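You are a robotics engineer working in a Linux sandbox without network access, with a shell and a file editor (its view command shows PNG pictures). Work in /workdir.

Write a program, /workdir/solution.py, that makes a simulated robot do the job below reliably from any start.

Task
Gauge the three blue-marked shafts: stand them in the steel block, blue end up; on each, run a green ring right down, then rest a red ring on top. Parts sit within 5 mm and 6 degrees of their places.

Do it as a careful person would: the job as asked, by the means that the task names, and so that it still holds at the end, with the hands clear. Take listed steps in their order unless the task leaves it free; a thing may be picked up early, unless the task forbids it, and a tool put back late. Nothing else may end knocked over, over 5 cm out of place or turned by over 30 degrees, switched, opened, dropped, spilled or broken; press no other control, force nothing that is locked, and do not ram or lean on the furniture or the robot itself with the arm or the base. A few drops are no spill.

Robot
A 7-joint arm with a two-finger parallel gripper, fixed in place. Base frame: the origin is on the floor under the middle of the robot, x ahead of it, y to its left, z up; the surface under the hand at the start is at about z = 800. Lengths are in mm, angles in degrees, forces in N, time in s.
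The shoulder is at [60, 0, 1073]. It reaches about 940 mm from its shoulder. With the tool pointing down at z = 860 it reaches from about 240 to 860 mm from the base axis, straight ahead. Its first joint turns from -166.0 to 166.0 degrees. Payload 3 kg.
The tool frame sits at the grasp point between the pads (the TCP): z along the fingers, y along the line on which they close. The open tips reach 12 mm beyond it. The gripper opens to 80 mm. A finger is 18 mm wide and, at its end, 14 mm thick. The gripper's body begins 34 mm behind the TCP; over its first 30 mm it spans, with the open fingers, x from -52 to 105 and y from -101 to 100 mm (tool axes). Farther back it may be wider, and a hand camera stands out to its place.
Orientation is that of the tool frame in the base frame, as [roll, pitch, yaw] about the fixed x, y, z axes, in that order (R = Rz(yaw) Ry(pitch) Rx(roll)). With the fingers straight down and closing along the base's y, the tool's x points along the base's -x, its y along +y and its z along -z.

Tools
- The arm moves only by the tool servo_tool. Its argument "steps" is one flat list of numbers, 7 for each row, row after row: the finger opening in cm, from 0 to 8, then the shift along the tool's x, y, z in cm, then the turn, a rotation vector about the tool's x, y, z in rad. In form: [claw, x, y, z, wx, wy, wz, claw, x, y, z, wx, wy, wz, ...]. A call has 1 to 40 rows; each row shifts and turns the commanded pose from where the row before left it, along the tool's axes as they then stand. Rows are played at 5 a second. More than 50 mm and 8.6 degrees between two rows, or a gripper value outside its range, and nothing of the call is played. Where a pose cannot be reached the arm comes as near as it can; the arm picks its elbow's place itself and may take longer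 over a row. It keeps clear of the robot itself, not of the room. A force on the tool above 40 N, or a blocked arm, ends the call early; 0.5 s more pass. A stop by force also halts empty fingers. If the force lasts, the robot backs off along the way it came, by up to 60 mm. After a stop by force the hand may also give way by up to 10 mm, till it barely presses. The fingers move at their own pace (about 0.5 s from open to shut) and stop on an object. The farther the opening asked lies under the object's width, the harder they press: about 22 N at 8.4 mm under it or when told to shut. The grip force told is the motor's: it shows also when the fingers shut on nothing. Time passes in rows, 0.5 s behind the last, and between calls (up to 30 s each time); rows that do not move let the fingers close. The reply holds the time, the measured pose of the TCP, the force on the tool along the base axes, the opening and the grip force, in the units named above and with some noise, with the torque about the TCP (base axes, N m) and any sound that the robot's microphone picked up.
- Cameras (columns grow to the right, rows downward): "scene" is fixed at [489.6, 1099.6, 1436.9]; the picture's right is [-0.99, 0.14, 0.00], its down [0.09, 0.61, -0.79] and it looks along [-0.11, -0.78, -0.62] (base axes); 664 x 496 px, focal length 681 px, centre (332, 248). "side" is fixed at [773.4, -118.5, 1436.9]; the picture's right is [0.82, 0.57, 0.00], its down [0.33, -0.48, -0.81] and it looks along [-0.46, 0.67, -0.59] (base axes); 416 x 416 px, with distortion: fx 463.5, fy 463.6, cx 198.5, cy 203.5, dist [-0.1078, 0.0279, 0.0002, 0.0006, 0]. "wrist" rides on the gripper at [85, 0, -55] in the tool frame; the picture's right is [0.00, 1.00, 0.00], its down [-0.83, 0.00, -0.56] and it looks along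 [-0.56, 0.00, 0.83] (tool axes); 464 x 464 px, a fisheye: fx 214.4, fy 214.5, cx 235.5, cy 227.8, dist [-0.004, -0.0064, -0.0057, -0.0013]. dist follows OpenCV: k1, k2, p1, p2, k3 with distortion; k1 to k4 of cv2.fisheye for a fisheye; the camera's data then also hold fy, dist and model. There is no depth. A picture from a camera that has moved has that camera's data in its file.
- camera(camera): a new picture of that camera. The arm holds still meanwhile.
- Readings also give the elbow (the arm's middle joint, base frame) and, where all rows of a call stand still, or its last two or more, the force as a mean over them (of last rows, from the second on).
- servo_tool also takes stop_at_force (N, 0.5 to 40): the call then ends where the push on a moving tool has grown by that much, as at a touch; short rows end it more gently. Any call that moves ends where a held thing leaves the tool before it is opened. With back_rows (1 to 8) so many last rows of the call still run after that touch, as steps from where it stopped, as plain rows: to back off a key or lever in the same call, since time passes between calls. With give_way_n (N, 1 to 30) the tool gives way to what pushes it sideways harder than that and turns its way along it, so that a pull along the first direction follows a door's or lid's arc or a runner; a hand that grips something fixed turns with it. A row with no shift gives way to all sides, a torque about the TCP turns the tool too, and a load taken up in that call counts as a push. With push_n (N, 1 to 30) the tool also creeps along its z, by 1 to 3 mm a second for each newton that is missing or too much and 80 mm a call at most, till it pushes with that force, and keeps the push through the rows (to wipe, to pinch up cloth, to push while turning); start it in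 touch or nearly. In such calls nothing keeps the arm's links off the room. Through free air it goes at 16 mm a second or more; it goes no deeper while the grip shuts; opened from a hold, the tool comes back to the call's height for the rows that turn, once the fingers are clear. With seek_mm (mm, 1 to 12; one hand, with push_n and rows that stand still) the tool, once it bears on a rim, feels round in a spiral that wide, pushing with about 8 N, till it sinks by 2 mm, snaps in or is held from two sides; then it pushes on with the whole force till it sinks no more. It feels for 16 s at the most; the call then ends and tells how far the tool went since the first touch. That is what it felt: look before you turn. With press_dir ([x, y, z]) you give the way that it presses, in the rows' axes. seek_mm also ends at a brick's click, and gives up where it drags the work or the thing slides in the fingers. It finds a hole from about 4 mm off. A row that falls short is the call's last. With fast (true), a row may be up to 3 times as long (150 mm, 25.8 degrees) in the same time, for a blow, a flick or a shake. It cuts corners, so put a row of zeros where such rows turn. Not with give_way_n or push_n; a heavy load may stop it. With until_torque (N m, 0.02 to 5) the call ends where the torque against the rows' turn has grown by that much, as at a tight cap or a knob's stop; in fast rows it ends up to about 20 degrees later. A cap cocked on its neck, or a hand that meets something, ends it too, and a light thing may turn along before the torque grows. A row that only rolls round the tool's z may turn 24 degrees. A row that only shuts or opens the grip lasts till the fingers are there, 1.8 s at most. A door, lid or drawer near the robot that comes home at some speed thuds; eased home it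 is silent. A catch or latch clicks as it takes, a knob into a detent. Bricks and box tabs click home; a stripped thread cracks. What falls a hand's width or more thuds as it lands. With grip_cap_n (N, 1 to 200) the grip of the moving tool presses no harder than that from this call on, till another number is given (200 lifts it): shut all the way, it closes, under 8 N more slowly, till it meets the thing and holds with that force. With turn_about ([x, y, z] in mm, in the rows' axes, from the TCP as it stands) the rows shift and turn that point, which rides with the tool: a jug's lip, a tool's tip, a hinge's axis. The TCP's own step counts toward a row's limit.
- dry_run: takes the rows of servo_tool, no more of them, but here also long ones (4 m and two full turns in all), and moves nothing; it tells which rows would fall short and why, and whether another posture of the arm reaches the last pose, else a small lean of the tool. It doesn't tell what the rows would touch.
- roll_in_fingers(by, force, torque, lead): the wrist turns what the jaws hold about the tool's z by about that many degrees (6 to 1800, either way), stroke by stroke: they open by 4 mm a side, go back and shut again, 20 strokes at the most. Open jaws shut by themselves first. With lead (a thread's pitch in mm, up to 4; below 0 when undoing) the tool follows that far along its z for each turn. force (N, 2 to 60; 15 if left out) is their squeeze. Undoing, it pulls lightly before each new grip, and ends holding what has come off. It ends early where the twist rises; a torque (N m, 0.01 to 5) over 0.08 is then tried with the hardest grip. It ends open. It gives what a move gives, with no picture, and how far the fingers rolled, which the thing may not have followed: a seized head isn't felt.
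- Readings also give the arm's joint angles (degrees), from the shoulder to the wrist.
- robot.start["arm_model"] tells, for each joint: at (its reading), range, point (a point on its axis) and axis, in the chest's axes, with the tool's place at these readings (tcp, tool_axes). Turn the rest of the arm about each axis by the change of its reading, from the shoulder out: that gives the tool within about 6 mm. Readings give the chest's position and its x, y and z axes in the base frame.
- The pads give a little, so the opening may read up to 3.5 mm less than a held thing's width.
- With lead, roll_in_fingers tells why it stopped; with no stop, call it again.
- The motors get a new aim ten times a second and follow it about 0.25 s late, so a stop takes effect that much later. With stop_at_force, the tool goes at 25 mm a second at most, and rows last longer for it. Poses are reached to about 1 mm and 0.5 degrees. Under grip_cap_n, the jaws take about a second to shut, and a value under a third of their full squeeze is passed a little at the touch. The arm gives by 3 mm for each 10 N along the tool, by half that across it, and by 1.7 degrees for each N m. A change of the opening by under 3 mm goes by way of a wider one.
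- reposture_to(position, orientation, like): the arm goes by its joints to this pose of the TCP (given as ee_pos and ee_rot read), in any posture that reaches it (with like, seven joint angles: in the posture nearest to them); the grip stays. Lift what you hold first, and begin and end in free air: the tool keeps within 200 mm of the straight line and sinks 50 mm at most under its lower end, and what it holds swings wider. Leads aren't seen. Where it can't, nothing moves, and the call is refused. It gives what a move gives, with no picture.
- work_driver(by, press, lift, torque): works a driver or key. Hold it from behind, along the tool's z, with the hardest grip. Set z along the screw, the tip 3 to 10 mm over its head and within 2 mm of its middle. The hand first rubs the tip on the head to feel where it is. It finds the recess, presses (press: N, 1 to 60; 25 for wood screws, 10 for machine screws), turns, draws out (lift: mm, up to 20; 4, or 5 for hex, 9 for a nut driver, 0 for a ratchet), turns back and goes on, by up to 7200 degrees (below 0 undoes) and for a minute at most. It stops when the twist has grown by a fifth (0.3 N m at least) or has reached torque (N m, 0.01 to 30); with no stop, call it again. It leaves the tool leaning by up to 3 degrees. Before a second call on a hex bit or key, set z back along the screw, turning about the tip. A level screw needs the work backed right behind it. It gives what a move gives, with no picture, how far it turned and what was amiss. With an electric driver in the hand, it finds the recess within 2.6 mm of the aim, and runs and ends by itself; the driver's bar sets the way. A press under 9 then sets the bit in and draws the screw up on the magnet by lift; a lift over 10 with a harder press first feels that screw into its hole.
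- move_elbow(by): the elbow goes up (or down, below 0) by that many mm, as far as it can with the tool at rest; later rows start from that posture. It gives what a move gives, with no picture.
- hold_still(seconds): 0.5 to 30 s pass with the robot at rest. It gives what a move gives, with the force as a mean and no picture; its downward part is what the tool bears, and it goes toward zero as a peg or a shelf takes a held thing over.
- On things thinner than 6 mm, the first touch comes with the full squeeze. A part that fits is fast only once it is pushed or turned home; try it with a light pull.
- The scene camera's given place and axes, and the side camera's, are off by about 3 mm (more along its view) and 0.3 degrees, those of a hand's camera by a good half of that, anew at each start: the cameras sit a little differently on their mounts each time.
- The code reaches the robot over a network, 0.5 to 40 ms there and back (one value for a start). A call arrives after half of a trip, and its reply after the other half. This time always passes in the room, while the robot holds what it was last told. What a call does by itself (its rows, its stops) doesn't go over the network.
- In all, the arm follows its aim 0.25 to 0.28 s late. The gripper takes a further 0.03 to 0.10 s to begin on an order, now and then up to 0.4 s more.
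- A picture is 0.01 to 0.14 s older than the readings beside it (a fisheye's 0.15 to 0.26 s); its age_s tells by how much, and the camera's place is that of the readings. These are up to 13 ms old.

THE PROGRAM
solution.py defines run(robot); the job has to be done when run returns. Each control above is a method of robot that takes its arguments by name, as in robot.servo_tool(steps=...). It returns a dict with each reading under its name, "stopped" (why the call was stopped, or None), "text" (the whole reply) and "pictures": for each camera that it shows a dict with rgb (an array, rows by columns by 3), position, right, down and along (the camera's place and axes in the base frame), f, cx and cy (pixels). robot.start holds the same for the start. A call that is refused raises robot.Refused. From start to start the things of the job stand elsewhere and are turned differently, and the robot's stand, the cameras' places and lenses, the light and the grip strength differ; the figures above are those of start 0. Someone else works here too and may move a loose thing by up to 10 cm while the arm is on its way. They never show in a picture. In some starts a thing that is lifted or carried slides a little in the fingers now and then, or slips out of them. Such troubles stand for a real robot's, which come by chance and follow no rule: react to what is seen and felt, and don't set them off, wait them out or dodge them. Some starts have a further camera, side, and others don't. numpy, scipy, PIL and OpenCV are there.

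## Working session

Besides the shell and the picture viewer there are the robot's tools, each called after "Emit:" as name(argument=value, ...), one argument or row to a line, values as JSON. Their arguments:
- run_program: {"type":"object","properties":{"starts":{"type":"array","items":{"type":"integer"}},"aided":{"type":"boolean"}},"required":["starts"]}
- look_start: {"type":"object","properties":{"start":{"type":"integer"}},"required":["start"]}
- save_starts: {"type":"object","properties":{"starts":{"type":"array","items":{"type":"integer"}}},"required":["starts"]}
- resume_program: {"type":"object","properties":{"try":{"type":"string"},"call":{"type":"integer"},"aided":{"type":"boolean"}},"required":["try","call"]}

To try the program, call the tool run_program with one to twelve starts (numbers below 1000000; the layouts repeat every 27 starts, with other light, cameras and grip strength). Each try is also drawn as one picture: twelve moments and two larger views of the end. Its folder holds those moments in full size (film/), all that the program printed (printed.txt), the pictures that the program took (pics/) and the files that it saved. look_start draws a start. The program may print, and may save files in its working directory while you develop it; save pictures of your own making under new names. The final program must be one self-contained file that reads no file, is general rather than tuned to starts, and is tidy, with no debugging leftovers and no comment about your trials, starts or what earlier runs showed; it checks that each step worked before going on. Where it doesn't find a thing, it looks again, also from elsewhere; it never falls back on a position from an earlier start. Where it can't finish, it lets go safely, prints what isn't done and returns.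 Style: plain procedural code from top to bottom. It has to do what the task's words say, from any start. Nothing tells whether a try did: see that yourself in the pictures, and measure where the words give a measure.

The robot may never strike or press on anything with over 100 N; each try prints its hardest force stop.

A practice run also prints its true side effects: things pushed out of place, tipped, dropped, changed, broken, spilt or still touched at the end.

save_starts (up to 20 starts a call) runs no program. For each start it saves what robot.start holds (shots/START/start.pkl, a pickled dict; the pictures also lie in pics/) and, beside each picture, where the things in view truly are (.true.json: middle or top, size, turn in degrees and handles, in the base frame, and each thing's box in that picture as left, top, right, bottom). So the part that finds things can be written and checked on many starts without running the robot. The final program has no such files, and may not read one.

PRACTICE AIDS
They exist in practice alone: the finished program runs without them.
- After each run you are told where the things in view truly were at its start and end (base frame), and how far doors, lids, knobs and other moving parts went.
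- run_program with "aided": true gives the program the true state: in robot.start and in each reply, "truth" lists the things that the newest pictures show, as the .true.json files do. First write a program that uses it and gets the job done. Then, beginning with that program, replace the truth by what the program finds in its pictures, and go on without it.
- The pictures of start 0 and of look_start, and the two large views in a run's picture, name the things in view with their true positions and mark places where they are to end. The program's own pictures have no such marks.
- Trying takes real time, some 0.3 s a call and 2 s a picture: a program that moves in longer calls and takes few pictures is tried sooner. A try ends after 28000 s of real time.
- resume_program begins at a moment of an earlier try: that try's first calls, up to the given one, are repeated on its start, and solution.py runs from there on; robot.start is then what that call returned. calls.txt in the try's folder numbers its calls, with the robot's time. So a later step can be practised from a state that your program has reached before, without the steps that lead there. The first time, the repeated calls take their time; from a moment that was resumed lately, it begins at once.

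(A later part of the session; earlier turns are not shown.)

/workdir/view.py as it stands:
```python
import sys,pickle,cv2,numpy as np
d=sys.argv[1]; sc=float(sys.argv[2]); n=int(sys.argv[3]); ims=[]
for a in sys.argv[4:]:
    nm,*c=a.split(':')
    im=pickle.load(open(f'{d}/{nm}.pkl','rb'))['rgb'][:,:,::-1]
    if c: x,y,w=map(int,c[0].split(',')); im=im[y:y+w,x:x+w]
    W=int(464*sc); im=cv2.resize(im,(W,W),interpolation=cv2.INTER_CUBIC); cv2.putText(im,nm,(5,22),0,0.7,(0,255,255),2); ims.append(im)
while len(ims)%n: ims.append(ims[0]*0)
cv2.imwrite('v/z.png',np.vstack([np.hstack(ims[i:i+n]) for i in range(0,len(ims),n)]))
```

View /workdir/v/z.png

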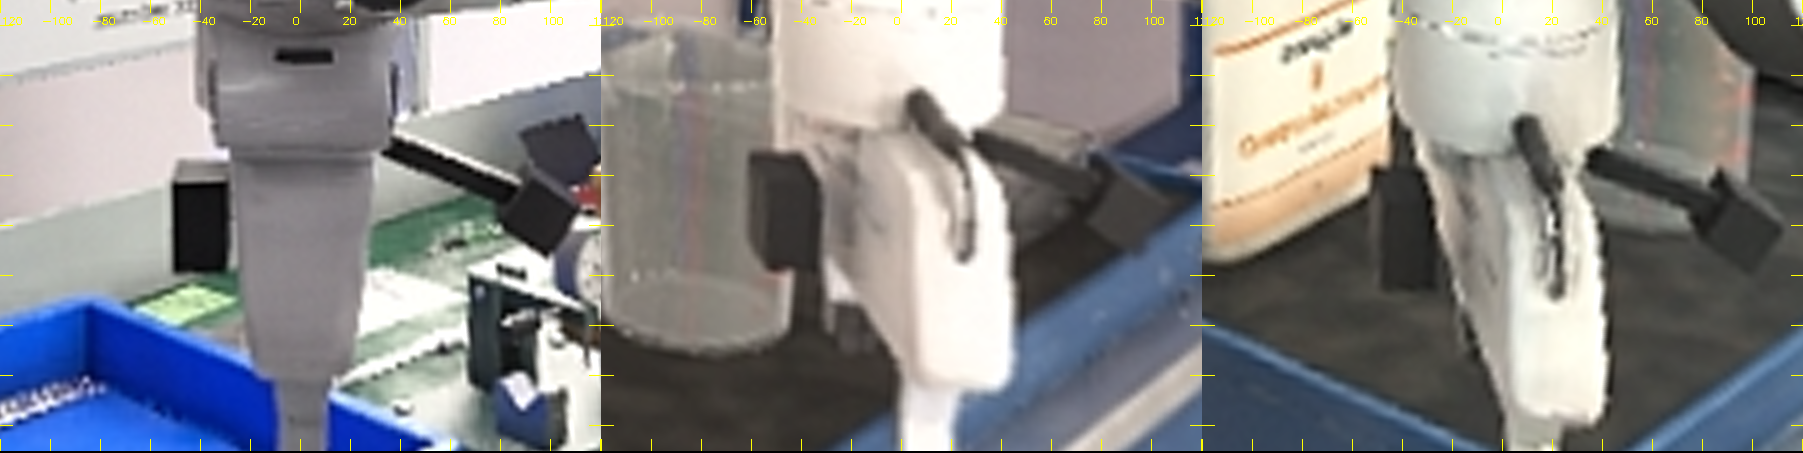

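```bash
cd /workdir; cat > xlib.py <<'E'
import numpy as np, cv2, pickle
from scipy.spatial.transform import Rotation as Rot
np.set_printoptions(suppress=True,precision=1,linewidth=200)
UP=np.array([0,0,1.])
S={}
def hv(a): return np.array([np.cos(np.radians(a)),np.sin(np.radians(a)),0])
def frame(head,tilt):
    h=hv(head); t=np.radians(tilt)
    z=h*np.sin(t)-UP*np.cos(t); x=-h*np.cos(t)-UP*np.sin(t)
    return np.c_[x,np.cross(z,x),z]
KNOWN={'time_s','ee_pos','ee_rot','wrist_force','torque','finger_gap','finger_force','joint angles','stopped','text','pictures','elbow','chest position','chest axes','truth','arm_model',"joints allow a turn about the tool's z of",'mean force'}
def note(r,tag=''):
    if 'ee_pos' in r:
        S['r']=r; S['p']=np.array(r['ee_pos'],float); S['R']=Rot.from_euler('xyz',r['ee_rot'],degrees=True).as_matrix()
        if tag: print(tag,'t',r['time_s'],S['p'],np.array(r['ee_rot']),'F',np.array(r.get('mean force',r['wrist_force'])),'T',r['torque'],'gap',r['finger_gap'],r['finger_force'],[int(a) for a in r['joint angles']],(r['stopped'] or '')[:70], [ (k,r[k]) for k in r if k not in KNOWN and not k.startswith('stopped')])
    return r
def sync(): S['cp'],S['cR']=S['p'].copy(),S['R'].copy()
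def init(robot):
    S['robot']=robot; S['g']=80; note(robot.start); sync()
def play(poses,tag='',**kw):
    for i in range(0,len(poses),40):
        out=[]
        for q,Q in poses[i:i+40]:
            out+= [S['g']/10,*(S['cR'].T@(q-S['cp'])/10),*Rot.from_matrix(S['cR'].T@Q).as_rotvec()]; S['cp'],S['cR']=q,Q
        r=note(S['robot'].servo_tool(steps=[float(a) for a in out],**kw),tag)
        if r['stopped'] or 'push_n' in kw or 'give_way_n' in kw: sync()
        if r['stopped']: break
    return r
def go(p=None,R=None,g=None,v=40,w=7,tag='',hold=0,**kw):
    p=S['cp'] if p is None else np.array(p,float); R=S['cR'] if R is None else R
    if g is not None: S['g']=g
    rv=Rot.from_matrix(S['cR'].T@R).as_rotvec()
    n=int(max(1,np.ceil(np.linalg.norm(p-S['cp'])/v),np.ceil(np.degrees(np.linalg.norm(rv))/w)))
    poses=[(S['cp']+(p-S['cp'])*k/n,S['cR']@Rot.from_rotvec(rv*k/n).as_matrix()) for k in range(1,n+1)]+[(p,R)]*hold
    return play(poses,tag,**kw)
def settle(p,tol=0.3,tag=''):
    p=np.array(p,float)
    for k in range(8):
        e=S['p']-p
        if np.hypot(e[0],e[1])<tol and abs(e[2])<1: break
        t=S['cp']-e*(1 if k==0 else 0.7)
        play([(t+[0,0,1.5],S['cR']),(t,S['cR'])])
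    if tag: print(tag,'settled',k,S['p']-p)
def hold(s=0.5,tag='hold'): return note(S['robot'].hold_still(seconds=s),tag)
def pic(name,cam='wrist'):
    r=S['robot'].camera(camera=cam); P=r['pictures'][cam]; P['p']=S['p']; P['R']=S['R']; P['truth']=r.get('truth')
    pickle.dump(P,open(name+'.pkl','wb')); return P
E
cat > e4.py <<'E'
def run(robot):
    init(robot)
    blk=np.array([514.6,543.0,838.]); sh=np.array([431,502,821.]); b=hv(139)
    go(sh+[0,0,80],frame(139,-34),g=26)
    go(sh+[0,0,25]); settle(sh+[0,0,25],0.5)
    go(S['cp']-[0,0,23],v=15,tag='down'); grip=S['p']-sh
    go(g=0,tag='close'); R0=S['R']; tip=R0.T@(sh-b*125-S['p']); print(tip)
    go(sh+[0,0,270],v=30,tag='lift'); pic('a0')
    go(blk-hv(45)*30+[0,0,260],frame(45,-34),tag='yaw')
    go(R=frame(45,56),tag='erect'); pic('a1')
    h=hv(45); y=hv(135)
    for k,off in enumerate([0*h,1.5*h,1.5*y,-3*h,0*h]):
        t=blk+off+[0,0,3]-frame(45,56)@tip
        go(t,frame(45,56)); settle(t,tag='s'); pic('b%d'%k)
        go(S['cp']-[0,0,8],v=1.5,tag='touch',stop_at_force=3)
        r=go(hold=10,push_n=8,seek_mm=4,press_dir=list(S['R'].T@-UP),tag='seek'); 
        if k==0: print(r['text'][-400:])
        hold(); pic('c%d'%k)
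        if k<4: go([S['cp'][0],S['cp'][1],t[2]+3],v=8,tag='out')
    go(g=30,tag='open'); P=pic('b9'); print([t for t in P['truth'] if 'marked' in t['name']][-1])
    go(S['cp']-hv(45)*40); go(S['cp']+[0,0,170]); go(R=frame(45,0),tag='upright')
    g=np.array([297,593,805.])
    go([g[0],g[1],1000],frame(45,0),g=46); go(g+[0,0,30]); settle(g+[0,0,30]); go(S['cp']-[0,0,21.5],v=15)
    go(g=0,tag='close'); ring=S['R'].T@(g-S['p']); ring[1]=0; print('ring',ring)
    go([g[0],g[1],1090]); go([blk[0],blk[1],1090]); pic('d0')
    t=np.array([blk[0],blk[1],1066])-S['cR']@ring; go(t); settle(t,tag='s')
    go(S['cp']-[0,0,28],v=2,tag='thread',stop_at_force=5); hold(); pic('d1')
    go(hold=3,tag='light',grip_cap_n=4)
    c=S['cp']+S['cR']@ring
    for a0,a1 in [(0,15),(15,30),(30,42),(42,53)]:
        play([(c-frame(45,a)@ring,frame(45,a)) for a in np.linspace(a0,a1,6)[1:]]+[(c-frame(45,a1)@ring,frame(45,a1))]*2,tag='swing'); pic('e%d'%a1)
    for z in [1000,950,900,875]:
        go([S['cp'][0],S['cp'][1],z],v=5,hold=2,tag='run',stop_at_force=8); pic('f%d'%z)
    P=pic('f_s','scene')
    go(g=40,tag='open',grip_cap_n=200); pic('g0')
    go(S['cp']-hv(45)*30+[0,0,30]); go(S['cp']+[0,0,170],tag='up')
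E
cat xlib.py e4.py > solution.py
```

```text
(no output)
```

Emit:
run_program(
  starts=[2],
  aided=true,
)

```text
start 2: the program ran to its end; ended at 201 s after 120 calls; force stops 0; side effects: none; picture: runs/008_start2/film.png
truly, at the start (base frame, mm): blue-marked shaft middle [376.0, 444.0, 821.0], turned -41.0 degrees; blue-marked shaft middle [404.0, 473.0, 821.0], turned -41.0 degrees; blue-marked shaft middle [431.0, 502.0, 821.0], turned -41.0 degrees; green ring gauge middle [325.0, 682.0, 805.0], turned -108.0 degrees; green ring gauge middle [297.0, 593.0, 805.0], turned -133.0 degrees; green ring gauge middle [398.0, 633.0, 805.0], turned -65.0 degrees; red ring gauge middle [611.0, 335.0, 805.0], turned -84.0 degrees; red ring gauge middle [645.0, 384.0, 805.0], turned 115.0 degrees; red ring gauge middle [639.0, 263.0, 805.0], turned -123.0 degrees; long shaft rest middle [404.0, 473.0, 811.0], turned -41.0 degrees; gauge block middle [515.0, 543.0, 819.0], turned -45.0 degrees
truly, at the end (base frame, mm): blue-marked shaft middle [376.0, 444.0, 821.0], turned -41.0 degrees; blue-marked shaft middle [404.0, 473.0, 821.0], turned -41.0 degrees; blue-marked shaft middle [611.0, 634.0, 865.0], turned -136.0 degrees; green ring gauge middle [325.0, 682.0, 805.0], turned -108.0 degrees; green ring gauge middle [523.0, 551.0, 843.0], turned -131.0 degrees; green ring gauge middle [398.0, 633.0, 805.0], turned -65.0 degrees; red ring gauge middle [611.0, 335.0, 805.0], turned -84.0 degrees; red ring gauge middle [645.0, 384.0, 805.0], turned 115.0 degrees; red ring gauge middle [639.0, 263.0, 805.0], turned -123.0 degrees; gauge block middle [515.0, 543.0, 819.0], turned -45.0 degrees; long shaft rest middle [404.0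, 473.0, 811.0], turned -41.0 degrees; reject crate middle [573.0, 729.0, 837.0], turned -45.0 degrees; idle roller middle [765.0, 468.0, 850.0], turned to 0.0 degrees (shut 0.0, open 360.0); power key of the roller stand middle [744.0, 447.0, 821.0], slid to -0.0 (shut 0.0, open 2.0); driven roller middle [784.0, 487.0, 850.0], turned to 0.0 degrees (shut 0.0, open 360.0); notched comb middle [284.0, 741.0, 811.0], turned -45.0 degrees
truly, parts that move: power key of the roller stand slides from 0 (shut) to 2 (open) mm: -0 at the start, -0 to -0 on the way, -0 at the end; right bench drawer slides from 0 (shut) to 340 (open) mm: 0 at the start, 0 to 0 on the way, 0 at the end; idle roller turns from 0 (shut) to 360 (open) degrees: 0 at the start, 0 to 0 on the way, 0 at the end; driven roller turns from 0 (shut) to 360 (open) degrees: 0 at the start, 0 to 0 on the way, 0 at the end
 -0.1] T [-0.05, 0.0, 0.01] gap 29.7 0.1 [97, 40, -47, 102, 141, 9, -111]  []
{'name': 'blue-marked shaft', 'centre': [606.0, 630.0, 874.0], 'size': [250.0, 10.0, 10.0], 'yaw': -136.0, 'tilt': 20, 'foot_top_z': [843.0, 905.0]}
upright t 153.7 [ 485.2  513.6 1126.3] [-179.7   -0.6 -134.9] F [0.3 0.9 0.3] T [-0.05, -0.02, 0.0] gap 29.7 0.1 [96, 35, -64, 80, 31, 83, -12]  []
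close t 166.9 [296.2 591.8 812.4] [-180.    -0.4 -135. ] F [-0.2  0.   0.1] T [0.01, -0.01, 0.0] gap 31.2 25.8 [111, 50, -47, 103, 49, 49, -5]  []
ring [-1.5  0.   7.4]
s settled 1 [ 0.1 -0.1  0.7]
thread t 175.9 [ 514.7  541.2 1046.1] [-180.    -0.4 -135. ] F [ 0.9 -0.5 -1.9] T [0.0, -0.04, -0.04] gap 31.2 26.0 [89, 44, -58, 77, 37, 78, -13]  []
hold t 176.9 [ 514.7  541.2 1046.1] [-180.    -0.4 -135. ] F [ 0.3  0.1 -0.7] T [-0.01, -0.02, -0.04] gap 31.2 25.6 [89, 44, -58, 77, 37, 78, -13]  []
light t 178.3 [ 514.7  541.2 1045.7] [-180.    -0.4 -135. ] F [ 0.2  0.  -0.7] T [0.01, -0.02, 0.01] gap 31.6 5.8 [89, 44, -57, 77, 37, 78, -13]  []
swing t 180.3 [ 513.3  540.5 1045. ] [-179.8   14.7 -134.9] F [ 0.2 -0.2 -0.6] T [0.02, -0.02, 0.0] gap 31.6 5.3 [101, 38, -63, 95, 41, 55, -18]  []
swing t 182.3 [ 512.1  539.5 1044.4] [-179.7   29.6 -134.8] F [ 0.  -0.2 -0.8] T [0.02, 0.0, 0.01] gap 31.6 5.1 [107, 33, -62, 107, 48, 32, -24]  []
swing t 184.3 [ 511.   538.6 1042.5] [-179.6   41.5 -134.9] F [-0.1 -0.1 -0.4] T [0.02, 0.0, 0.04] gap 31.6 5.8 [105, 30, -56, 112, 61, 14, -37]  []
swing t 186.3 [ 511.6  538.6 1042. ] [-179.8   52.4 -135. ] F [-0.3 -0.2 -0.8] T [0.01, 0.02, -0.02] gap 31.6 5.5 [91, 26, -35, 107, 96, -1, -76]  []
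run t 189.3 [512.4 537.4 997.2] [-179.8   52.4 -135. ] F [ 0.2  0.  -0.8] T [0.0, 0.03, 0.02] gap 31.6 5.1 [94, 33, -40, 104, 117, 2, -93]  []
run t 192.3 [510.7 537.6 946. ] [-179.8   52.4 -135. ] F [-0.1  0.1 -0.3] T [0.04, -0.03, 0.02] gap 31.6 4.8 [97, 41, -46, 103, 130, 8, -100]  []
run t 195.3 [510.5 536.9 896.2] [-179.8   52.4 -134.9] F [-0.1 -0.2 -0.7] T [-0.02, -0.01, 0.01] gap 31.6 5.2 [99, 49, -48, 103, 140, 13, -103]  []
run t 197.4 [511.  537.8 871.6] [-179.8   52.4 -134.9] F [-0.1 -0.  -0.1] T [-0.05, 0.02, 0.02] gap 31.6 5.4 [98, 52, -48, 102, 143, 14, -105]  []
open t 198.4 [511.  537.8 871.7] [-179.8   52.4 -134.9] F [-0.1 -0.1 -0.1] T [0.0, -0.05, 0.0] gap 39.7 0.2 [98, 52, -48, 102, 143, 14, -105]  []
up t 201.1 [ 488.5  516.7 1071.6] [-179.9   52.3 -135. ] F [ 0.2 -0.8  0.7] T [-0.03, -0.01, -0.02] gap 39.7 0.1 [91, 17, -33, 115, 83, -5, -67]  []
```

```bash
cd /workdir; cut -c1-330 runs/008*/printed.txt;  python3 view.py runs/008* 0.8 5 a0 a1 b1 c1 d1 e15 e30 e53 f875 g0
```

```text
down t 9.6 [430.8 502.2 823.1] [-179.9  -33.8  -40.9] F [-0.2  0.   0.6] T [0.01, 0.0, -0.01] gap 26.3 0.0 [47, 39, 15, 101, -51, 60, -44]  []
close t 10.6 [431.1 501.7 823. ] [-179.9  -33.8  -40.9] F [ 0.6  0.3 -0. ] T [0.02, 0.05, -0.01] gap 9.5 26.5 [47, 39, 15, 101, -51, 60, -44]  []
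[102.5   0.2  71. ]
lift t 12.9 [ 432.6  501.3 1092.4] [180.  -33.8 -40.8] F [ 0.  -0.3 -1.6] T [0.0, 0.0, 0.04] gap 9.5 26.5 [44, 18, 21, 94, -39, 82, -63]  []
yaw t 15.5 [ 466.6  513.9 1094.2] [-179.9  -34.   -96.6] F [-0.3  0.4 -0.5] T [0.02, 0.01, 0.04] gap 9.5 25.9 [55, 58, 9, 22, -25, 129, -31]  [('out of reach, approached as far as the arm can', 'row 9 (row 9: the arm is stretched; short by 4.0 mm and 5.0 degrees)')]
erect t 19.2 [ 466.3  513.9 1095.4] [-179.9   56.1  -96.5] F [ 0.5  0.6 -1.9] T [0.02, 0.01, -0.03] gap 9.5 25.7 [14, 6, 36, 120, 79, 24, -101]  []
s settled 7 [-0.  -0.3 -0.5]
touch t 29.9 [513.8 541.7 963. ] [180.   56.1 -96.5] F [-0.7 -0.4 -0.6] T [0.04, 0.0, 0.03] gap 9.5 26.6 [18, 29, 34, 108, 88, 16, -122] stopped in row 5: the force on the tool changed by as much as was aske []
seek t 36.7 [514.8 540.8 932.7] [179.7  56.4 -97.2] F [-0.4 -0.1  3.9] T [-0.03, -0.03, -0.01] gap 9.5 25.7 [18, 33, 35, 107, 93, 15, -129] stopped in row 11: it sank and bears again, or is held from two sides; [('the tool went since the first touch', [1.1, -1.6, -30.1])]
.2, 33.6, 35.0, 107.0, 93.3, 15.9, -129.0]
elbow: [264.7, 119.3, 1298.1]
joints allow a turn about the tool's z of: [240.0, -80.0]
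the tool went since the first touch: [1.1, -1.6, -30.1]
chest position: [0.0, -0.1, 1073.0]
chest axes: [[1.0, 0.0, 0.0], [0.0, 1.0, 0.0], [0.0, 0.0, 1.0]]
stopped in row 11: it sank and bears again, or is held from two sides; the commanded pose is now the measured one
hold t 37.7 [514.8 540.8 932.7] [179.7  56.4 -97.2] F [ 0.1 -0.  -0.1] T [-0.02, -0.03, 0.0] gap 9.5 25.6 [18, 33, 35, 107, 93, 15, -129]  []
out t 39.3 [514.9 540.4 968.2] [179.6  56.4 -97.2] F [-0.2  0.  -1.8] T [0.04, 0.03, 0.0] gap 9.5 26.2 [18, 29, 34, 108, 88, 16, -121]  []
s settled 7 [ 0.1 -0.  -0.2]
touch t 50.6 [515.1 543.9 962.9] [ 179.9   56.  -135. ] F [-0.7  0.5 -0.8] T [0.0, 0.03, -0.03] gap 9.5 26.0 [89, 36, -38, 100, 146, 5, -121] stopped in row 5: the force on the tool changed by as much as was aske []
seek t 69.3 [513.8 543.3 932.1] [-179.9   56.3 -134.6] F [ 0.1 -0.2  5.7] T [-0.08, 0.05, 0.05] gap 9.5 25.6 [93, 41, -43, 101, 149, 9, -120] stopped in row 11: it sank and bears again, or is held from two sides; [('the tool went since the first touch', [-1.1, -0.4, -30.9])]
hold t 70.4 [513.9 543.1 932.1] [ 179.9   56.3 -134.8] F [-0.5 -0.5  0.3] T [-0.05, 0.08, -0.01] gap 9.5 26.0 [93, 41, -43, 101, 149, 9, -120]  []
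out t 72.0 [514.1 543.7 966.8] [ 179.8   56.4 -134.9] F [-0.5 -0.2 -1.7] T [0.0, -0.02, 0.0] gap 9.5 25.5 [92, 37, -41, 101, 144, 6, -118]  []
s settled 4 [ 0.  -0.1 -0.4]
touch t 78.2 [512.8 542.4 962.1] [ 179.9   56.  -135. ] F [-0.8  0.6  0. ] T [0.0, 0.0, -0.02] gap 9.5 25.9 [92, 37, -41, 101, 144, 6, -118] stopped in row 5: the force on the tool changed by as much as was aske []
seek t 95.3 [513.1 542.4 961.2] [ 179.6   56.3 -134. ] F [0.  0.2 6.4] T [0.03, 0.01, -0.04] gap 9.5 26.0 [93, 37, -43, 102, 143, 8, -116]  [('the tool went since the first touch', [0.3, 0.4, -0.9])]
hold t 96.4 [513.1 542.4 961.2] [ 179.6   56.3 -134. ] F [ 0.  -0.   7.2] T [0.01, -0.06, 0.01] gap 9.5 25.7 [93, 37, -43, 102, 143, 8, -116]  []
out t 97.2 [514.9 542.4 965.7] [-179.9   56.  -134.8] F [ 0.8  0.1 -1.8] T [0.02, 0.03, -0.01] gap 9.5 26.1 [93, 37, -42, 101, 142, 6, -115]  []
s settled 1 [-0.1 -0.  -0.6]
touch t 100.7 [511.2 539.8 961.4] [-179.3   55.7 -135.6] F [-0.3  0.3  0.2] T [-0.02, -0.04, 0.03] gap 9.5 25.9 [95, 38, -44, 101, 144, 5, -115] stopped in row 6: the force on the tool changed by as much as was aske []
seek t 117.9 [512.2 539.  960.2] [ 179.6   55.9 -136.9] F [0.  0.1 6.6] T [0.1, -0.01, -0.01] gap 9.5 26.2 [96, 39, -45, 102, 143, 6, -112]  [('the tool went since the first touch', [0.7, -0.6, -0.9])]
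hold t 118.9 [512.2 539.  960.2] [ 179.6   55.9 -136.9] F [-0.1  0.9  7.8] T [0.06, 0.03, -0.05] gap 9.5 26.1 [96, 39, -45, 102, 143, 6, -112]  []
out t 119.9 [512.1 539.1 966.6] [-179.9   55.6 -136.4] F [-0.3 -0.3 -0.9] T [-0.02, -0.01, 0.02] gap 9.5 26.2 [96, 38, -45, 101, 141, 5, -112]  []
s settled 6 [-0.2  0.   0.8]
touch t 128.3 [514.2 541.8 960.3] [-179.3   56.  -134.1] F [ 0.4 -0.1  0.7] T [-0.03, -0.01, 0.0] gap 9.5 25.8 [96, 39, -45, 102, 141, 8, -112] stopped in row 6: the force on the tool changed by as much as was aske []
seek t 145.5 [513.2 541.7 958.9] [-179.5   56.2 -134.2] F [-0.2  0.4  6.5] T [0.04, -0.08, 0.0] gap 9.5 26.0 [97, 40, -47, 102, 141, 9, -111]  [('the tool went since the first touch', [-0.9, 0.0, -1.2])]
hold t 146.5 [513.3 541.7 958.9] [-179.6   56.2 -134.3] F [0.6 0.7 6. ] T [0.09, -0.04, 0.0] gap 9.5 25.8 [97, 40, -47, 102, 141, 9, -111]  []
open t 148.4 [513.  542.1 958.9] [-179.6   56.2 -134.3] F [ 0.   0.2 -0.1] T [-0.05, 0.0, 0.01] gap 29.7 0.1 [97, 40, -47, 102, 141, 9, -111]  []
{'name': 'blue-marked shaft', 'centre': [606.0, 630.0, 874.0], 'size': [250.0, 10.0, 10.0], 'yaw': -136.0, 'tilt': 20, 'foot_top_z': [843.0, 905.0]}
upright t 153.7 [ 485.2  513.6 1126.3] [-179.7   -0.6 -134.9] F [0.3 0.9 0.3] T [-0.05, -0.02, 0.0] gap 29.7 0.1 [96, 35, -64, 80, 31, 83, -12]  []
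close t 166.9 [296.2 591.8 812.4] [-180.    -0.4 -135. ] F [-0.2  0.   0.1] T [0.01, -0.01, 0.0] gap 31.2 25.8 [111, 50, -47, 103, 49, 49, -5]  []
ring [-1.5  0.   7.4]
s settled 1 [ 0.1 -0.1  0.7]
thread t 175.9 [ 514.7  541.2 1046.1] [-180.    -0.4 -135. ] F [ 0.9 -0.5 -1.9] T [0.0, -0.04, -0.04] gap 31.2 26.0 [89, 44, -58, 77, 37, 78, -13]  []
hold t 176.9 [ 514.7  541.2 1046.1] [-180.    -0.4 -135. ] F [ 0.3  0.1 -0.7] T [-0.01, -0.02, -0.04] gap 31.2 25.6 [89, 44, -58, 77, 37, 78, -13]  []
light t 178.3 [ 514.7  541.2 1045.7] [-180.    -0.4 -135. ] F [ 0.2  0.  -0.7] T [0.01, -0.02, 0.01] gap 31.6 5.8 [89, 44, -57, 77, 37, 78, -13]  []
swing t 180.3 [ 513.3  540.5 1045. ] [-179.8   14.7 -134.9] F [ 0.2 -0.2 -0.6] T [0.02, -0.02, 0.0] gap 31.6 5.3 [101, 38, -63, 95, 41, 55, -18]  []
swing t 182.3 [ 512.1  539.5 1044.4] [-179.7   29.6 -134.8] F [ 0.  -0.2 -0.8] T [0.02, 0.0, 0.01] gap 31.6 5.1 [107, 33, -62, 107, 48, 32, -24]  []
swing t 184.3 [ 511.   538.6 1042.5] [-179.6   41.5 -134.9] F [-0.1 -0.1 -0.4] T [0.02, 0.0, 0.04] gap 31.6 5.8 [105, 30, -56, 112, 61, 14, -37]  []
swing t 186.3 [ 511.6  538.6 1042. ] [-179.8   52.4 -135. ] F [-0.3 -0.2 -0.8] T [0.01, 0.02, -0.02] gap 31.6 5.5 [91, 26, -35, 107, 96, -1, -76]  []
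run t 189.3 [512.4 537.4 997.2] [-179.8   52.4 -135. ] F [ 0.2  0.  -0.8] T [0.0, 0.03, 0.02] gap 31.6 5.1 [94, 33, -40, 104, 117, 2, -93]  []
run t 192.3 [510.7 537.6 946. ] [-179.8   52.4 -135. ] F [-0.1  0.1 -0.3] T [0.04, -0.03, 0.02] gap 31.6 4.8 [97, 41, -46, 103, 130, 8, -100]  []
run t 195.3 [510.5 536.9 896.2] [-179.8   52.4 -134.9] F [-0.1 -0.2 -0.7] T [-0.02, -0.01, 0.01] gap 31.6 5.2 [99, 49, -48, 103, 140, 13, -103]  []
run t 197.4 [511.  537.8 871.6] [-179.8   52.4 -134.9] F [-0.1 -0.  -0.1] T [-0.05, 0.02, 0.02] gap 31.6 5.4 [98, 52, -48, 102, 143, 14, -105]  []
open t 198.4 [511.  537.8 871.7] [-179.8   52.4 -134.9] F [-0.1 -0.1 -0.1] T [0.0, -0.05, 0.0] gap 39.7 0.2 [98, 52, -48, 102, 143, 14, -105]  []
up t 201.1 [ 488.5  516.7 1071.6] [-179.9   52.3 -135. ] F [ 0.2 -0.8  0.7] T [-0.03, -0.01, -0.02] gap 39.7 0.1 [91, 17, -33, 115, 83, -5, -67]  []
```

View /workdir/v/z.png

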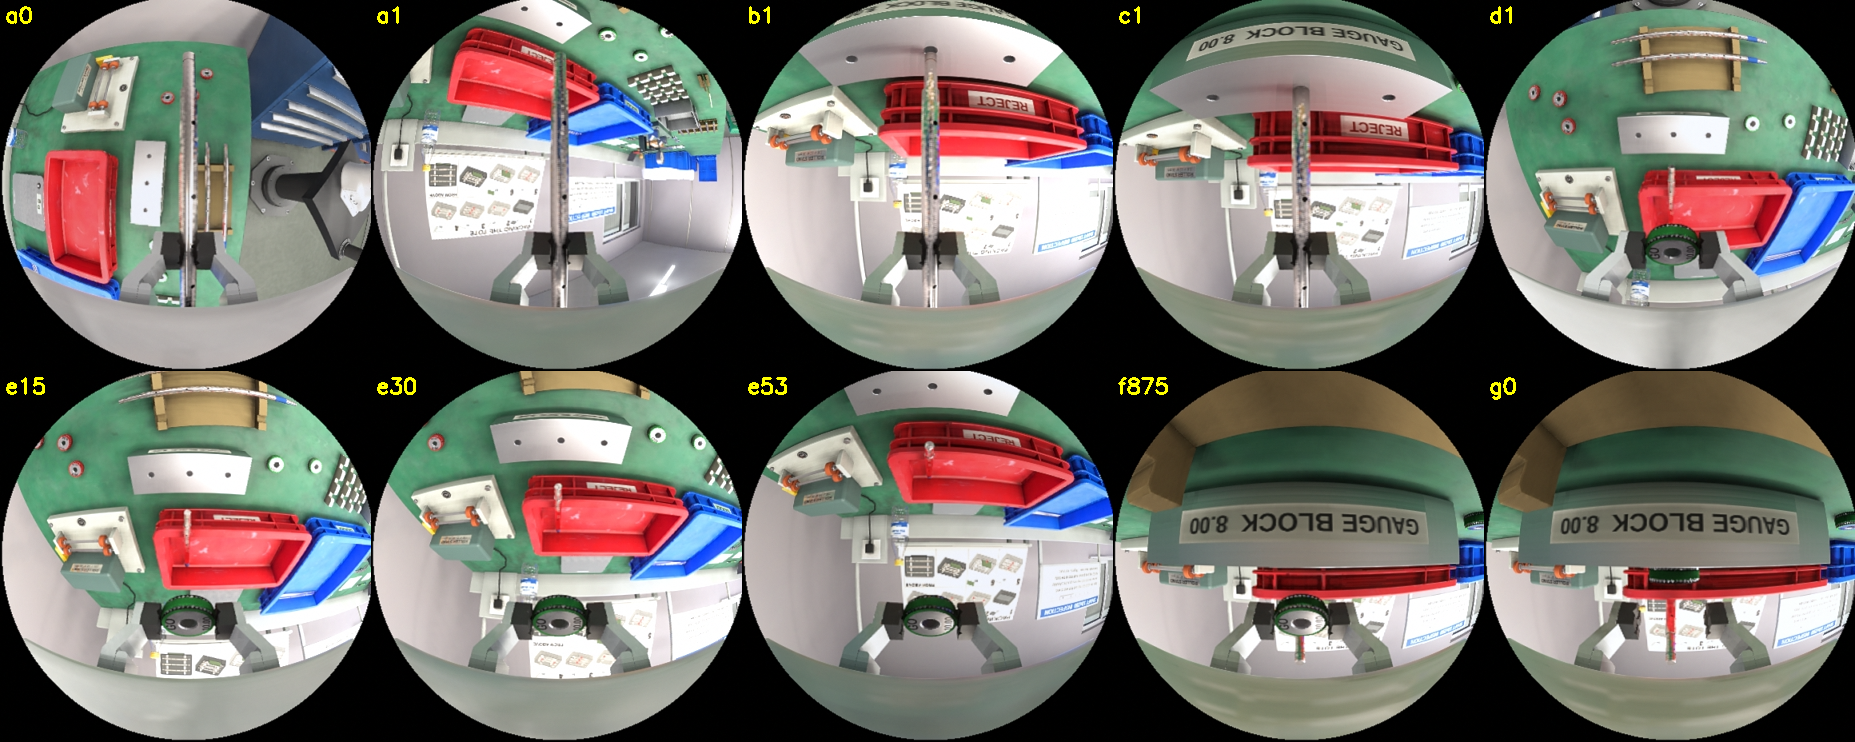

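```bash
cd /workdir; python3 view.py runs/008* 0.62 6 a0:200,35,70 a1:200,35,70 b0:200,35,70 b1:200,35,70 b2:200,35,70 b3:200,35,70 b4:200,35,70 c0:200,70,70 c1:200,70,70 c2:200,35,70 c3:200,35,70 c4:200,35,70
```

```text
(no output)
```

View /workdir/v/z.png

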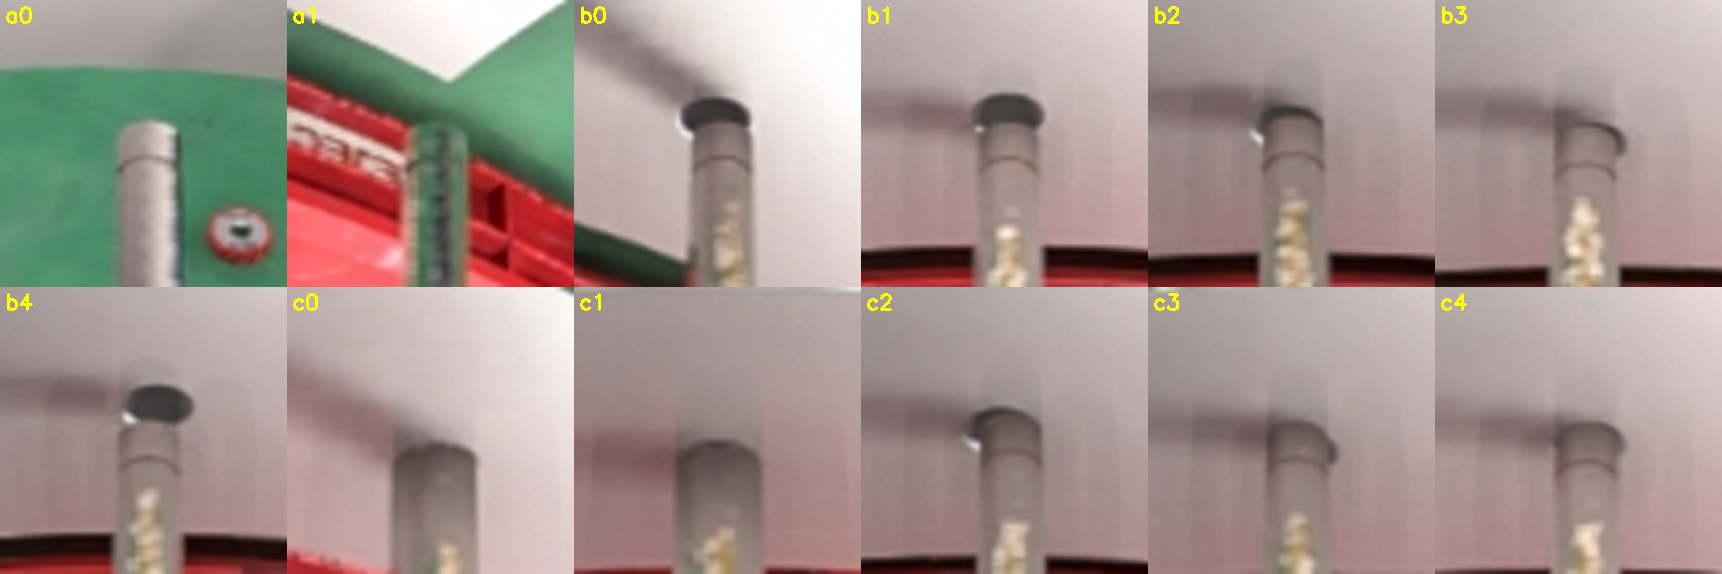

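```bash
cd /workdir; cat > e5.py <<'E'
def run(robot):
    init(robot)
    blk=np.array([514.6,543.0,838.]); sh=np.array([431,502,821.]); b=hv(139)
    go(sh+[0,0,80],frame(139,-34),g=26)
    go(sh+[0,0,25]); settle(sh+[0,0,25],0.5)
    go(S['cp']-[0,0,23],v=15)
    go(g=0); R0=S['R']; tip=R0.T@(sh-b*125-S['p']); tip[1]=0
    go(sh+[0,0,200],v=30)
    go(blk-hv(45)*50+[0,0,230],frame(45,0))
    go(R=frame(45,56),tag='erect')
    h=hv(45); y=hv(135)
    for k,off in enumerate([0*h,0.8*h,-0.8*h,0.8*y,-0.8*y,0*h]):
        t=blk+off+[0,0,3]-frame(45,56)@tip
        go(t,frame(45,56)); settle(t); pic('b%d'%k)
        go(S['cp']-[0,0,36],v=2,tag='ins %s'%off,stop_at_force=10)
        if k<5: go([S['cp'][0],S['cp'][1],t[2]+3],v=8)
    if S['p'][2]>937: return
    go(g=30,tag='open'); P=pic('b9'); print([t for t in P['truth'] if 'marked' in t['name']][-1])
    go(S['cp']-hv(45)*40); go(S['cp']+[0,0,170]); go(R=frame(45,0),tag='upright')
    g=np.array([297,593,805.])
    go([g[0],g[1],1000],frame(45,0),g=46); go(g+[0,0,30]); settle(g+[0,0,30]); go(S['cp']-[0,0,22],v=15)
    go(g=0,tag='close'); ring=S['R'].T@(g-S['p']); ring[1]=0; print('ring',ring)
    go([g[0],g[1],1090]); go([blk[0],blk[1],1090]); pic('d0')
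    t=np.array([blk[0],blk[1],1066])-S['cR']@ring; go(t); settle(t,tag='s')
    go(hold=3,tag='light',grip_cap_n=6)
    go(S['cp']-[0,0,28],v=2,tag='thread',stop_at_force=5); hold(); pic('d1')
    go(hold=3,tag='light',grip_cap_n=3)
    c=S['cp']+S['cR']@ring
    for a0,a1 in [(0,15),(15,30),(30,42),(42,53)]:
        play([(c-frame(45,a)@ring,frame(45,a)) for a in np.linspace(a0,a1,6)[1:]]+[(c-frame(45,a1)@ring,frame(45,a1))]*2,tag='swing'); pic('e%d'%a1)
    for z in [1000,950,900,875]:
        go([S['cp'][0],S['cp'][1],z],v=5,hold=2,tag='run',stop_at_force=8); pic('f%d'%z)
    P=pic('f_s','scene')
    go(g=40,tag='open',grip_cap_n=200); pic('g0')
    go(S['cp']-hv(45)*30+[0,0,30]); go(S['cp']+[0,0,170])
E
cat xlib.py e5.py > solution.py
```

```text
(no output)
```

Emit:
run_program(
  starts=[2],
  aided=true,
)

```text
start 2: the program ran to its end; ended at 76 s after 65 calls; force stops 0; side effects: sample shaft is still touched; picture: runs/009_start2/film.png
truly, at the start (base frame, mm): blue-marked shaft middle [376.0, 444.0, 821.0], turned -41.0 degrees; blue-marked shaft middle [404.0, 473.0, 821.0], turned -41.0 degrees; blue-marked shaft middle [431.0, 502.0, 821.0], turned -41.0 degrees; green ring gauge middle [325.0, 682.0, 805.0], turned -108.0 degrees; green ring gauge middle [297.0, 593.0, 805.0], turned -133.0 degrees; green ring gauge middle [398.0, 633.0, 805.0], turned -65.0 degrees; red ring gauge middle [611.0, 335.0, 805.0], turned -84.0 degrees; red ring gauge middle [645.0, 384.0, 805.0], turned 115.0 degrees; red ring gauge middle [639.0, 263.0, 805.0], turned -123.0 degrees; long shaft rest middle [404.0, 473.0, 811.0], turned -41.0 degrees; gauge block middle [515.0, 543.0, 819.0], turned -45.0 degrees
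truly, at the end (base frame, mm): blue-marked shaft middle [376.0, 444.0, 821.0], turned -41.0 degrees; blue-marked shaft middle [403.0, 473.0, 821.0], turned -41.0 degrees; blue-marked shaft middle [516.0, 543.0, 963.0], turned -141.0 degrees; green ring gauge middle [325.0, 682.0, 805.0], turned -108.0 degrees; green ring gauge middle [297.0, 593.0, 805.0], turned -133.0 degrees; green ring gauge middle [398.0, 633.0, 805.0], turned -65.0 degrees; red ring gauge middle [611.0, 335.0, 805.0], turned -84.0 degrees; red ring gauge middle [645.0, 384.0, 805.0], turned 115.0 degrees; red ring gauge middle [639.0, 263.0, 805.0], turned -123.0 degrees; gauge block middle [515.0, 543.0, 819.0], turned -45.0 degrees; long shaft rest middle [403.0, 473.0, 811.0], turned -41.0 degrees; reject crate middle [572.0, 729.0, 837.0], turned -45.0 degrees; idle roller middle [765.0, 468.0, 850.0], turned to 0.0 degrees (shut 0.0, open 360.0); power key of the roller stand middle [744.0, 447.0, 821.0], slid to -0.0 (shut 0.0, open 2.0); driven roller middle [784.0, 487.0, 850.0], turned to 0.0 degrees (shut 0.0, open 360.0); notched comb middle [284.0, 741.0, 811.0], turned -45.0 degrees
truly, parts that move: power key of the roller stand slides from 0 (shut) to 2 (open) mm: -0 at the start, -0 to -0 on the way, -0 at the end; right bench drawer slides from 0 (shut) to 340 (open) mm: 0 at the start, 0 to 0 on the way, 0 at the end; idle roller turns from 0 (shut) to 360 (open) degrees: 0 at the start, 0 to 0 on the way, 0 at the end; driven roller turns from 0 (shut) to 360 (open) degrees: 0 at the start, 0 to 0 on the way, 0 at the end
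erect t 19.3 [ 479.   507.1 1068.7] [-179.4   56.  -134.4] F [-0.8 -0.3 -1. ] T [0.01, 0.03, -0.02] gap 9.5 26.3 [95, 15, -48, 131, -13, -18, 22]  []
ins [0. 0. 0.] t 32.3 [513.2 540.8 933.6] [ 179.8   56.1 -134.8] F [-1.  -0.5  6.7] T [-0.1, 0.07, -0.03] gap 9.5 26.5 [78, 39, -35, 119, -15, -31, 34]  []
ins [0.6 0.6 0. ] t 44.0 [514.6 543.1 963.6] [-179.9   55.9 -134.6] F [0.5 0.7 0.2] T [-0.01, -0.01, 0.02] gap 9.5 25.6 [78, 34, -34, 120, -17, -27, 32] stopped in row 5: the force on the tool changed by as much as was aske []
ins [-0.6 -0.6 -0. ] t 51.0 [513.2 540.7 963.2] [-180.    55.9 -135.1] F [-0.6 -1.3  1.1] T [-0.01, 0.01, 0.02] gap 9.5 25.6 [79, 34, -35, 120, -15, -27, 32] stopped in row 6: the force on the tool changed by as much as was aske []
ins [-0.6  0.6  0. ] t 59.8 [512.4 541.  933.5] [ 179.7   56.3 -135.4] F [-1.5 -0.9  7.5] T [-0.09, 0.08, 0.02] gap 9.5 26.0 [78, 39, -34, 119, -13, -31, 32]  []
ins [ 0.6 -0.6 -0. ] t 67.6 [513.8 541.3 963.4] [ 179.9   56.2 -135.2] F [-0.5 -0.8  0.8] T [-0.04, 0.0, 0.01] gap 9.5 26.0 [78, 34, -33, 120, -14, -27, 30] stopped in row 5: the force on the tool changed by as much as was aske []
ins [0. 0. 0.] t 75.6 [513.9 540.9 963.4] [ 179.9   56.2 -135.3] F [-1.   0.2 -0.2] T [-0.05, 0.04, 0.01] gap 9.5 25.8 [77, 34, -33, 120, -13, -27, 29] stopped in row 6: the force on the tool changed by as much as was aske []
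```

```bash
cd /workdir; cut -c1-190 runs/009*/printed.txt | head -12;  python3 view.py runs/009* 0.6 5 d1:150,220,170 e15:150,220,170 e30:150,220,170 e53:150,220,170 f875:150,220,170
```

```text
erect t 19.3 [ 479.   507.1 1068.7] [-179.4   56.  -134.4] F [-0.8 -0.3 -1. ] T [0.01, 0.03, -0.02] gap 9.5 26.3 [95, 15, -48, 131, -13, -18, 22]  []
ins [0. 0. 0.] t 32.3 [513.2 540.8 933.6] [ 179.8   56.1 -134.8] F [-1.  -0.5  6.7] T [-0.1, 0.07, -0.03] gap 9.5 26.5 [78, 39, -35, 119, -15, -31, 34]  []
ins [0.6 0.6 0. ] t 44.0 [514.6 543.1 963.6] [-179.9   55.9 -134.6] F [0.5 0.7 0.2] T [-0.01, -0.01, 0.02] gap 9.5 25.6 [78, 34, -34, 120, -17, -27, 32] stopped in row 5: the force on the to
ins [-0.6 -0.6 -0. ] t 51.0 [513.2 540.7 963.2] [-180.    55.9 -135.1] F [-0.6 -1.3  1.1] T [-0.01, 0.01, 0.02] gap 9.5 25.6 [79, 34, -35, 120, -15, -27, 32] stopped in row 6: the force on t
ins [-0.6  0.6  0. ] t 59.8 [512.4 541.  933.5] [ 179.7   56.3 -135.4] F [-1.5 -0.9  7.5] T [-0.09, 0.08, 0.02] gap 9.5 26.0 [78, 39, -34, 119, -13, -31, 32]  []
ins [ 0.6 -0.6 -0. ] t 67.6 [513.8 541.3 963.4] [ 179.9   56.2 -135.2] F [-0.5 -0.8  0.8] T [-0.04, 0.0, 0.01] gap 9.5 26.0 [78, 34, -33, 120, -14, -27, 30] stopped in row 5: the force on th
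ins [0. 0. 0.] t 75.6 [513.9 540.9 963.4] [ 179.9   56.2 -135.3] F [-1.   0.2 -0.2] T [-0.05, 0.04, 0.01] gap 9.5 25.8 [77, 34, -33, 120, -13, -27, 29] stopped in row 6: the force on the tooTraceback (most recent call last):
  File "/workdir/view.py", line 5, in <module>
    im=pickle.load(open(f'{d}/{nm}.pkl','rb'))['rgb'][:,:,::-1]
                   ~~~~^^^^^^^^^^^^^^^^^^^^^^
FileNotFoundError: [Errno 2] No such file or directory: 'runs/009_start2/d1.pkl'
```

View /workdir/v/z.png

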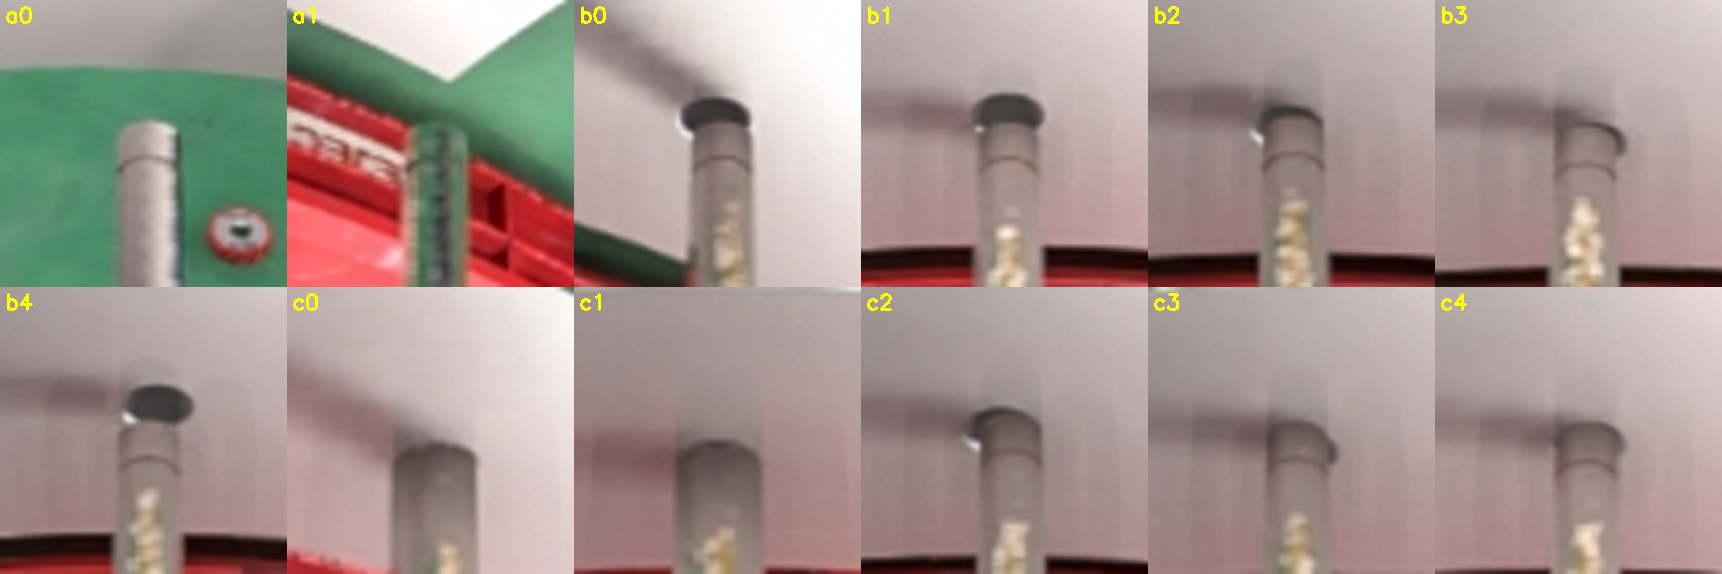

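```bash
cd /workdir; cat >> xlib.py <<'E'
def hop(point,target,zfloor,depth,force,sig=0.7,cap=0.4,n=25,lift=2.0):
    g=np.mgrid[-3:3.01:0.1,-3:3.01:0.1].reshape(2,-1).T; w=np.exp(-0.5*(g**2).sum(1)/sig**2); R=S['cR']
    for k in range(n):
        aim=g[np.argmax(cv2.GaussianBlur(w.reshape(61,61),(0,0),3))]
        now=S['p']+S['R']@point
        d=np.r_[target[:2]+aim-now[:2],0]; up=S['cp']+[0,0,zfloor+lift-now[2]]
        r=play([(up,R),(up+d,R),(up+d,R)]+[(up+d-[0,0,s],R) for s in np.arange(1,lift+depth+0.1,1)],stop_at_force=force)
        now=S['p']+S['R']@point; print('  hop',k,'aim %.1f %.1f'%tuple(aim),'at %.2f %.2f %.2f'%tuple(now-[*target[:2],zfloor]),np.array(r['wrist_force']),bool(r['stopped']))
        if now[2]<zfloor-2: return True
        w*=1-0.9*np.exp(-(((g-(now-target)[:2])**2).sum(1)/cap**2)**2)
    return False
E
cat > e6.py <<'E'
def run(robot):
    init(robot)
    blk=np.array([514.6,543.0,838.]); sh=np.array([431,502,821.]); b=hv(139)
    go(sh+[0,0,80],frame(139,-34),g=26)
    go(sh+[0,0,25]); settle(sh+[0,0,25],0.5)
    go(S['cp']-[0,0,23],v=15)
    go(g=0); R0=S['R']; tip=R0.T@(sh-b*125-S['p']); tip[1]=0
    go(sh+[0,0,200],v=30)
    go(blk-hv(45)*50+[0,0,230],frame(45,0))
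    go(R=frame(45,56),tag='erect')
    t=blk+[0,0,3]-frame(45,56)@tip
    go(t,frame(45,56)); settle(t); pic('b0')
    if not hop(tip,blk,838,5,4): return
    go(S['cp']-[0,0,28],v=2,tag='ins',stop_at_force=8)
    if S['p'][2]>937: return
    go(g=30,tag='open'); P=pic('b9'); print([t for t in P['truth'] if 'marked' in t['name']][-1])
    go(S['cp']-hv(45)*40); go(S['cp']+[0,0,170]); go(R=frame(45,0),tag='upright')
    g=np.array([297,593,805.])
    go([g[0],g[1],1000],frame(45,0),g=46); go(g+[0,0,30]); settle(g+[0,0,30]); go(S['cp']-[0,0,22],v=15)
    go(g=0,tag='close'); ring=S['R'].T@(g-S['p']); ring[1]=0; print('ring',ring)
    go([g[0],g[1],1090]); go([blk[0],blk[1],1090]); pic('d0')
    t=np.array([blk[0],blk[1],1066])-S['cR']@ring; go(t); settle(t,tag='s')
    go(S['cp']-[0,0,28],v=2,tag='thread',stop_at_force=4); hold(); pic('d1')
    if S['r']['ee_pos'][2]>1050 and not hop(ring,blk,1051,6,4,cap=0.25): return
    go([*S['cp'][:2],1044],v=2,tag='thread',stop_at_force=4)
    go(hold=3,tag='light',grip_cap_n=3)
    c=S['cp']+S['cR']@ring
    for a0,a1 in [(0,15),(15,30),(30,42),(42,53)]:
        play([(c-frame(45,a)@ring,frame(45,a)) for a in np.linspace(a0,a1,6)[1:]]+[(c-frame(45,a1)@ring,frame(45,a1))]*2,tag='swing'); pic('e%d'%a1)
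    for z in [1000,950,900,875]:
        go([S['cp'][0],S['cp'][1],z],v=5,hold=2,tag='run',stop_at_force=8); pic('f%d'%z)
    P=pic('f_s','scene')
    go(g=40,tag='open',grip_cap_n=200); pic('g0')
    go(S['cp']-hv(45)*30+[0,0,30]); go(S['cp']+[0,0,170])
E
cat xlib.py e6.py > solution.py
```

```text
(no output)
```

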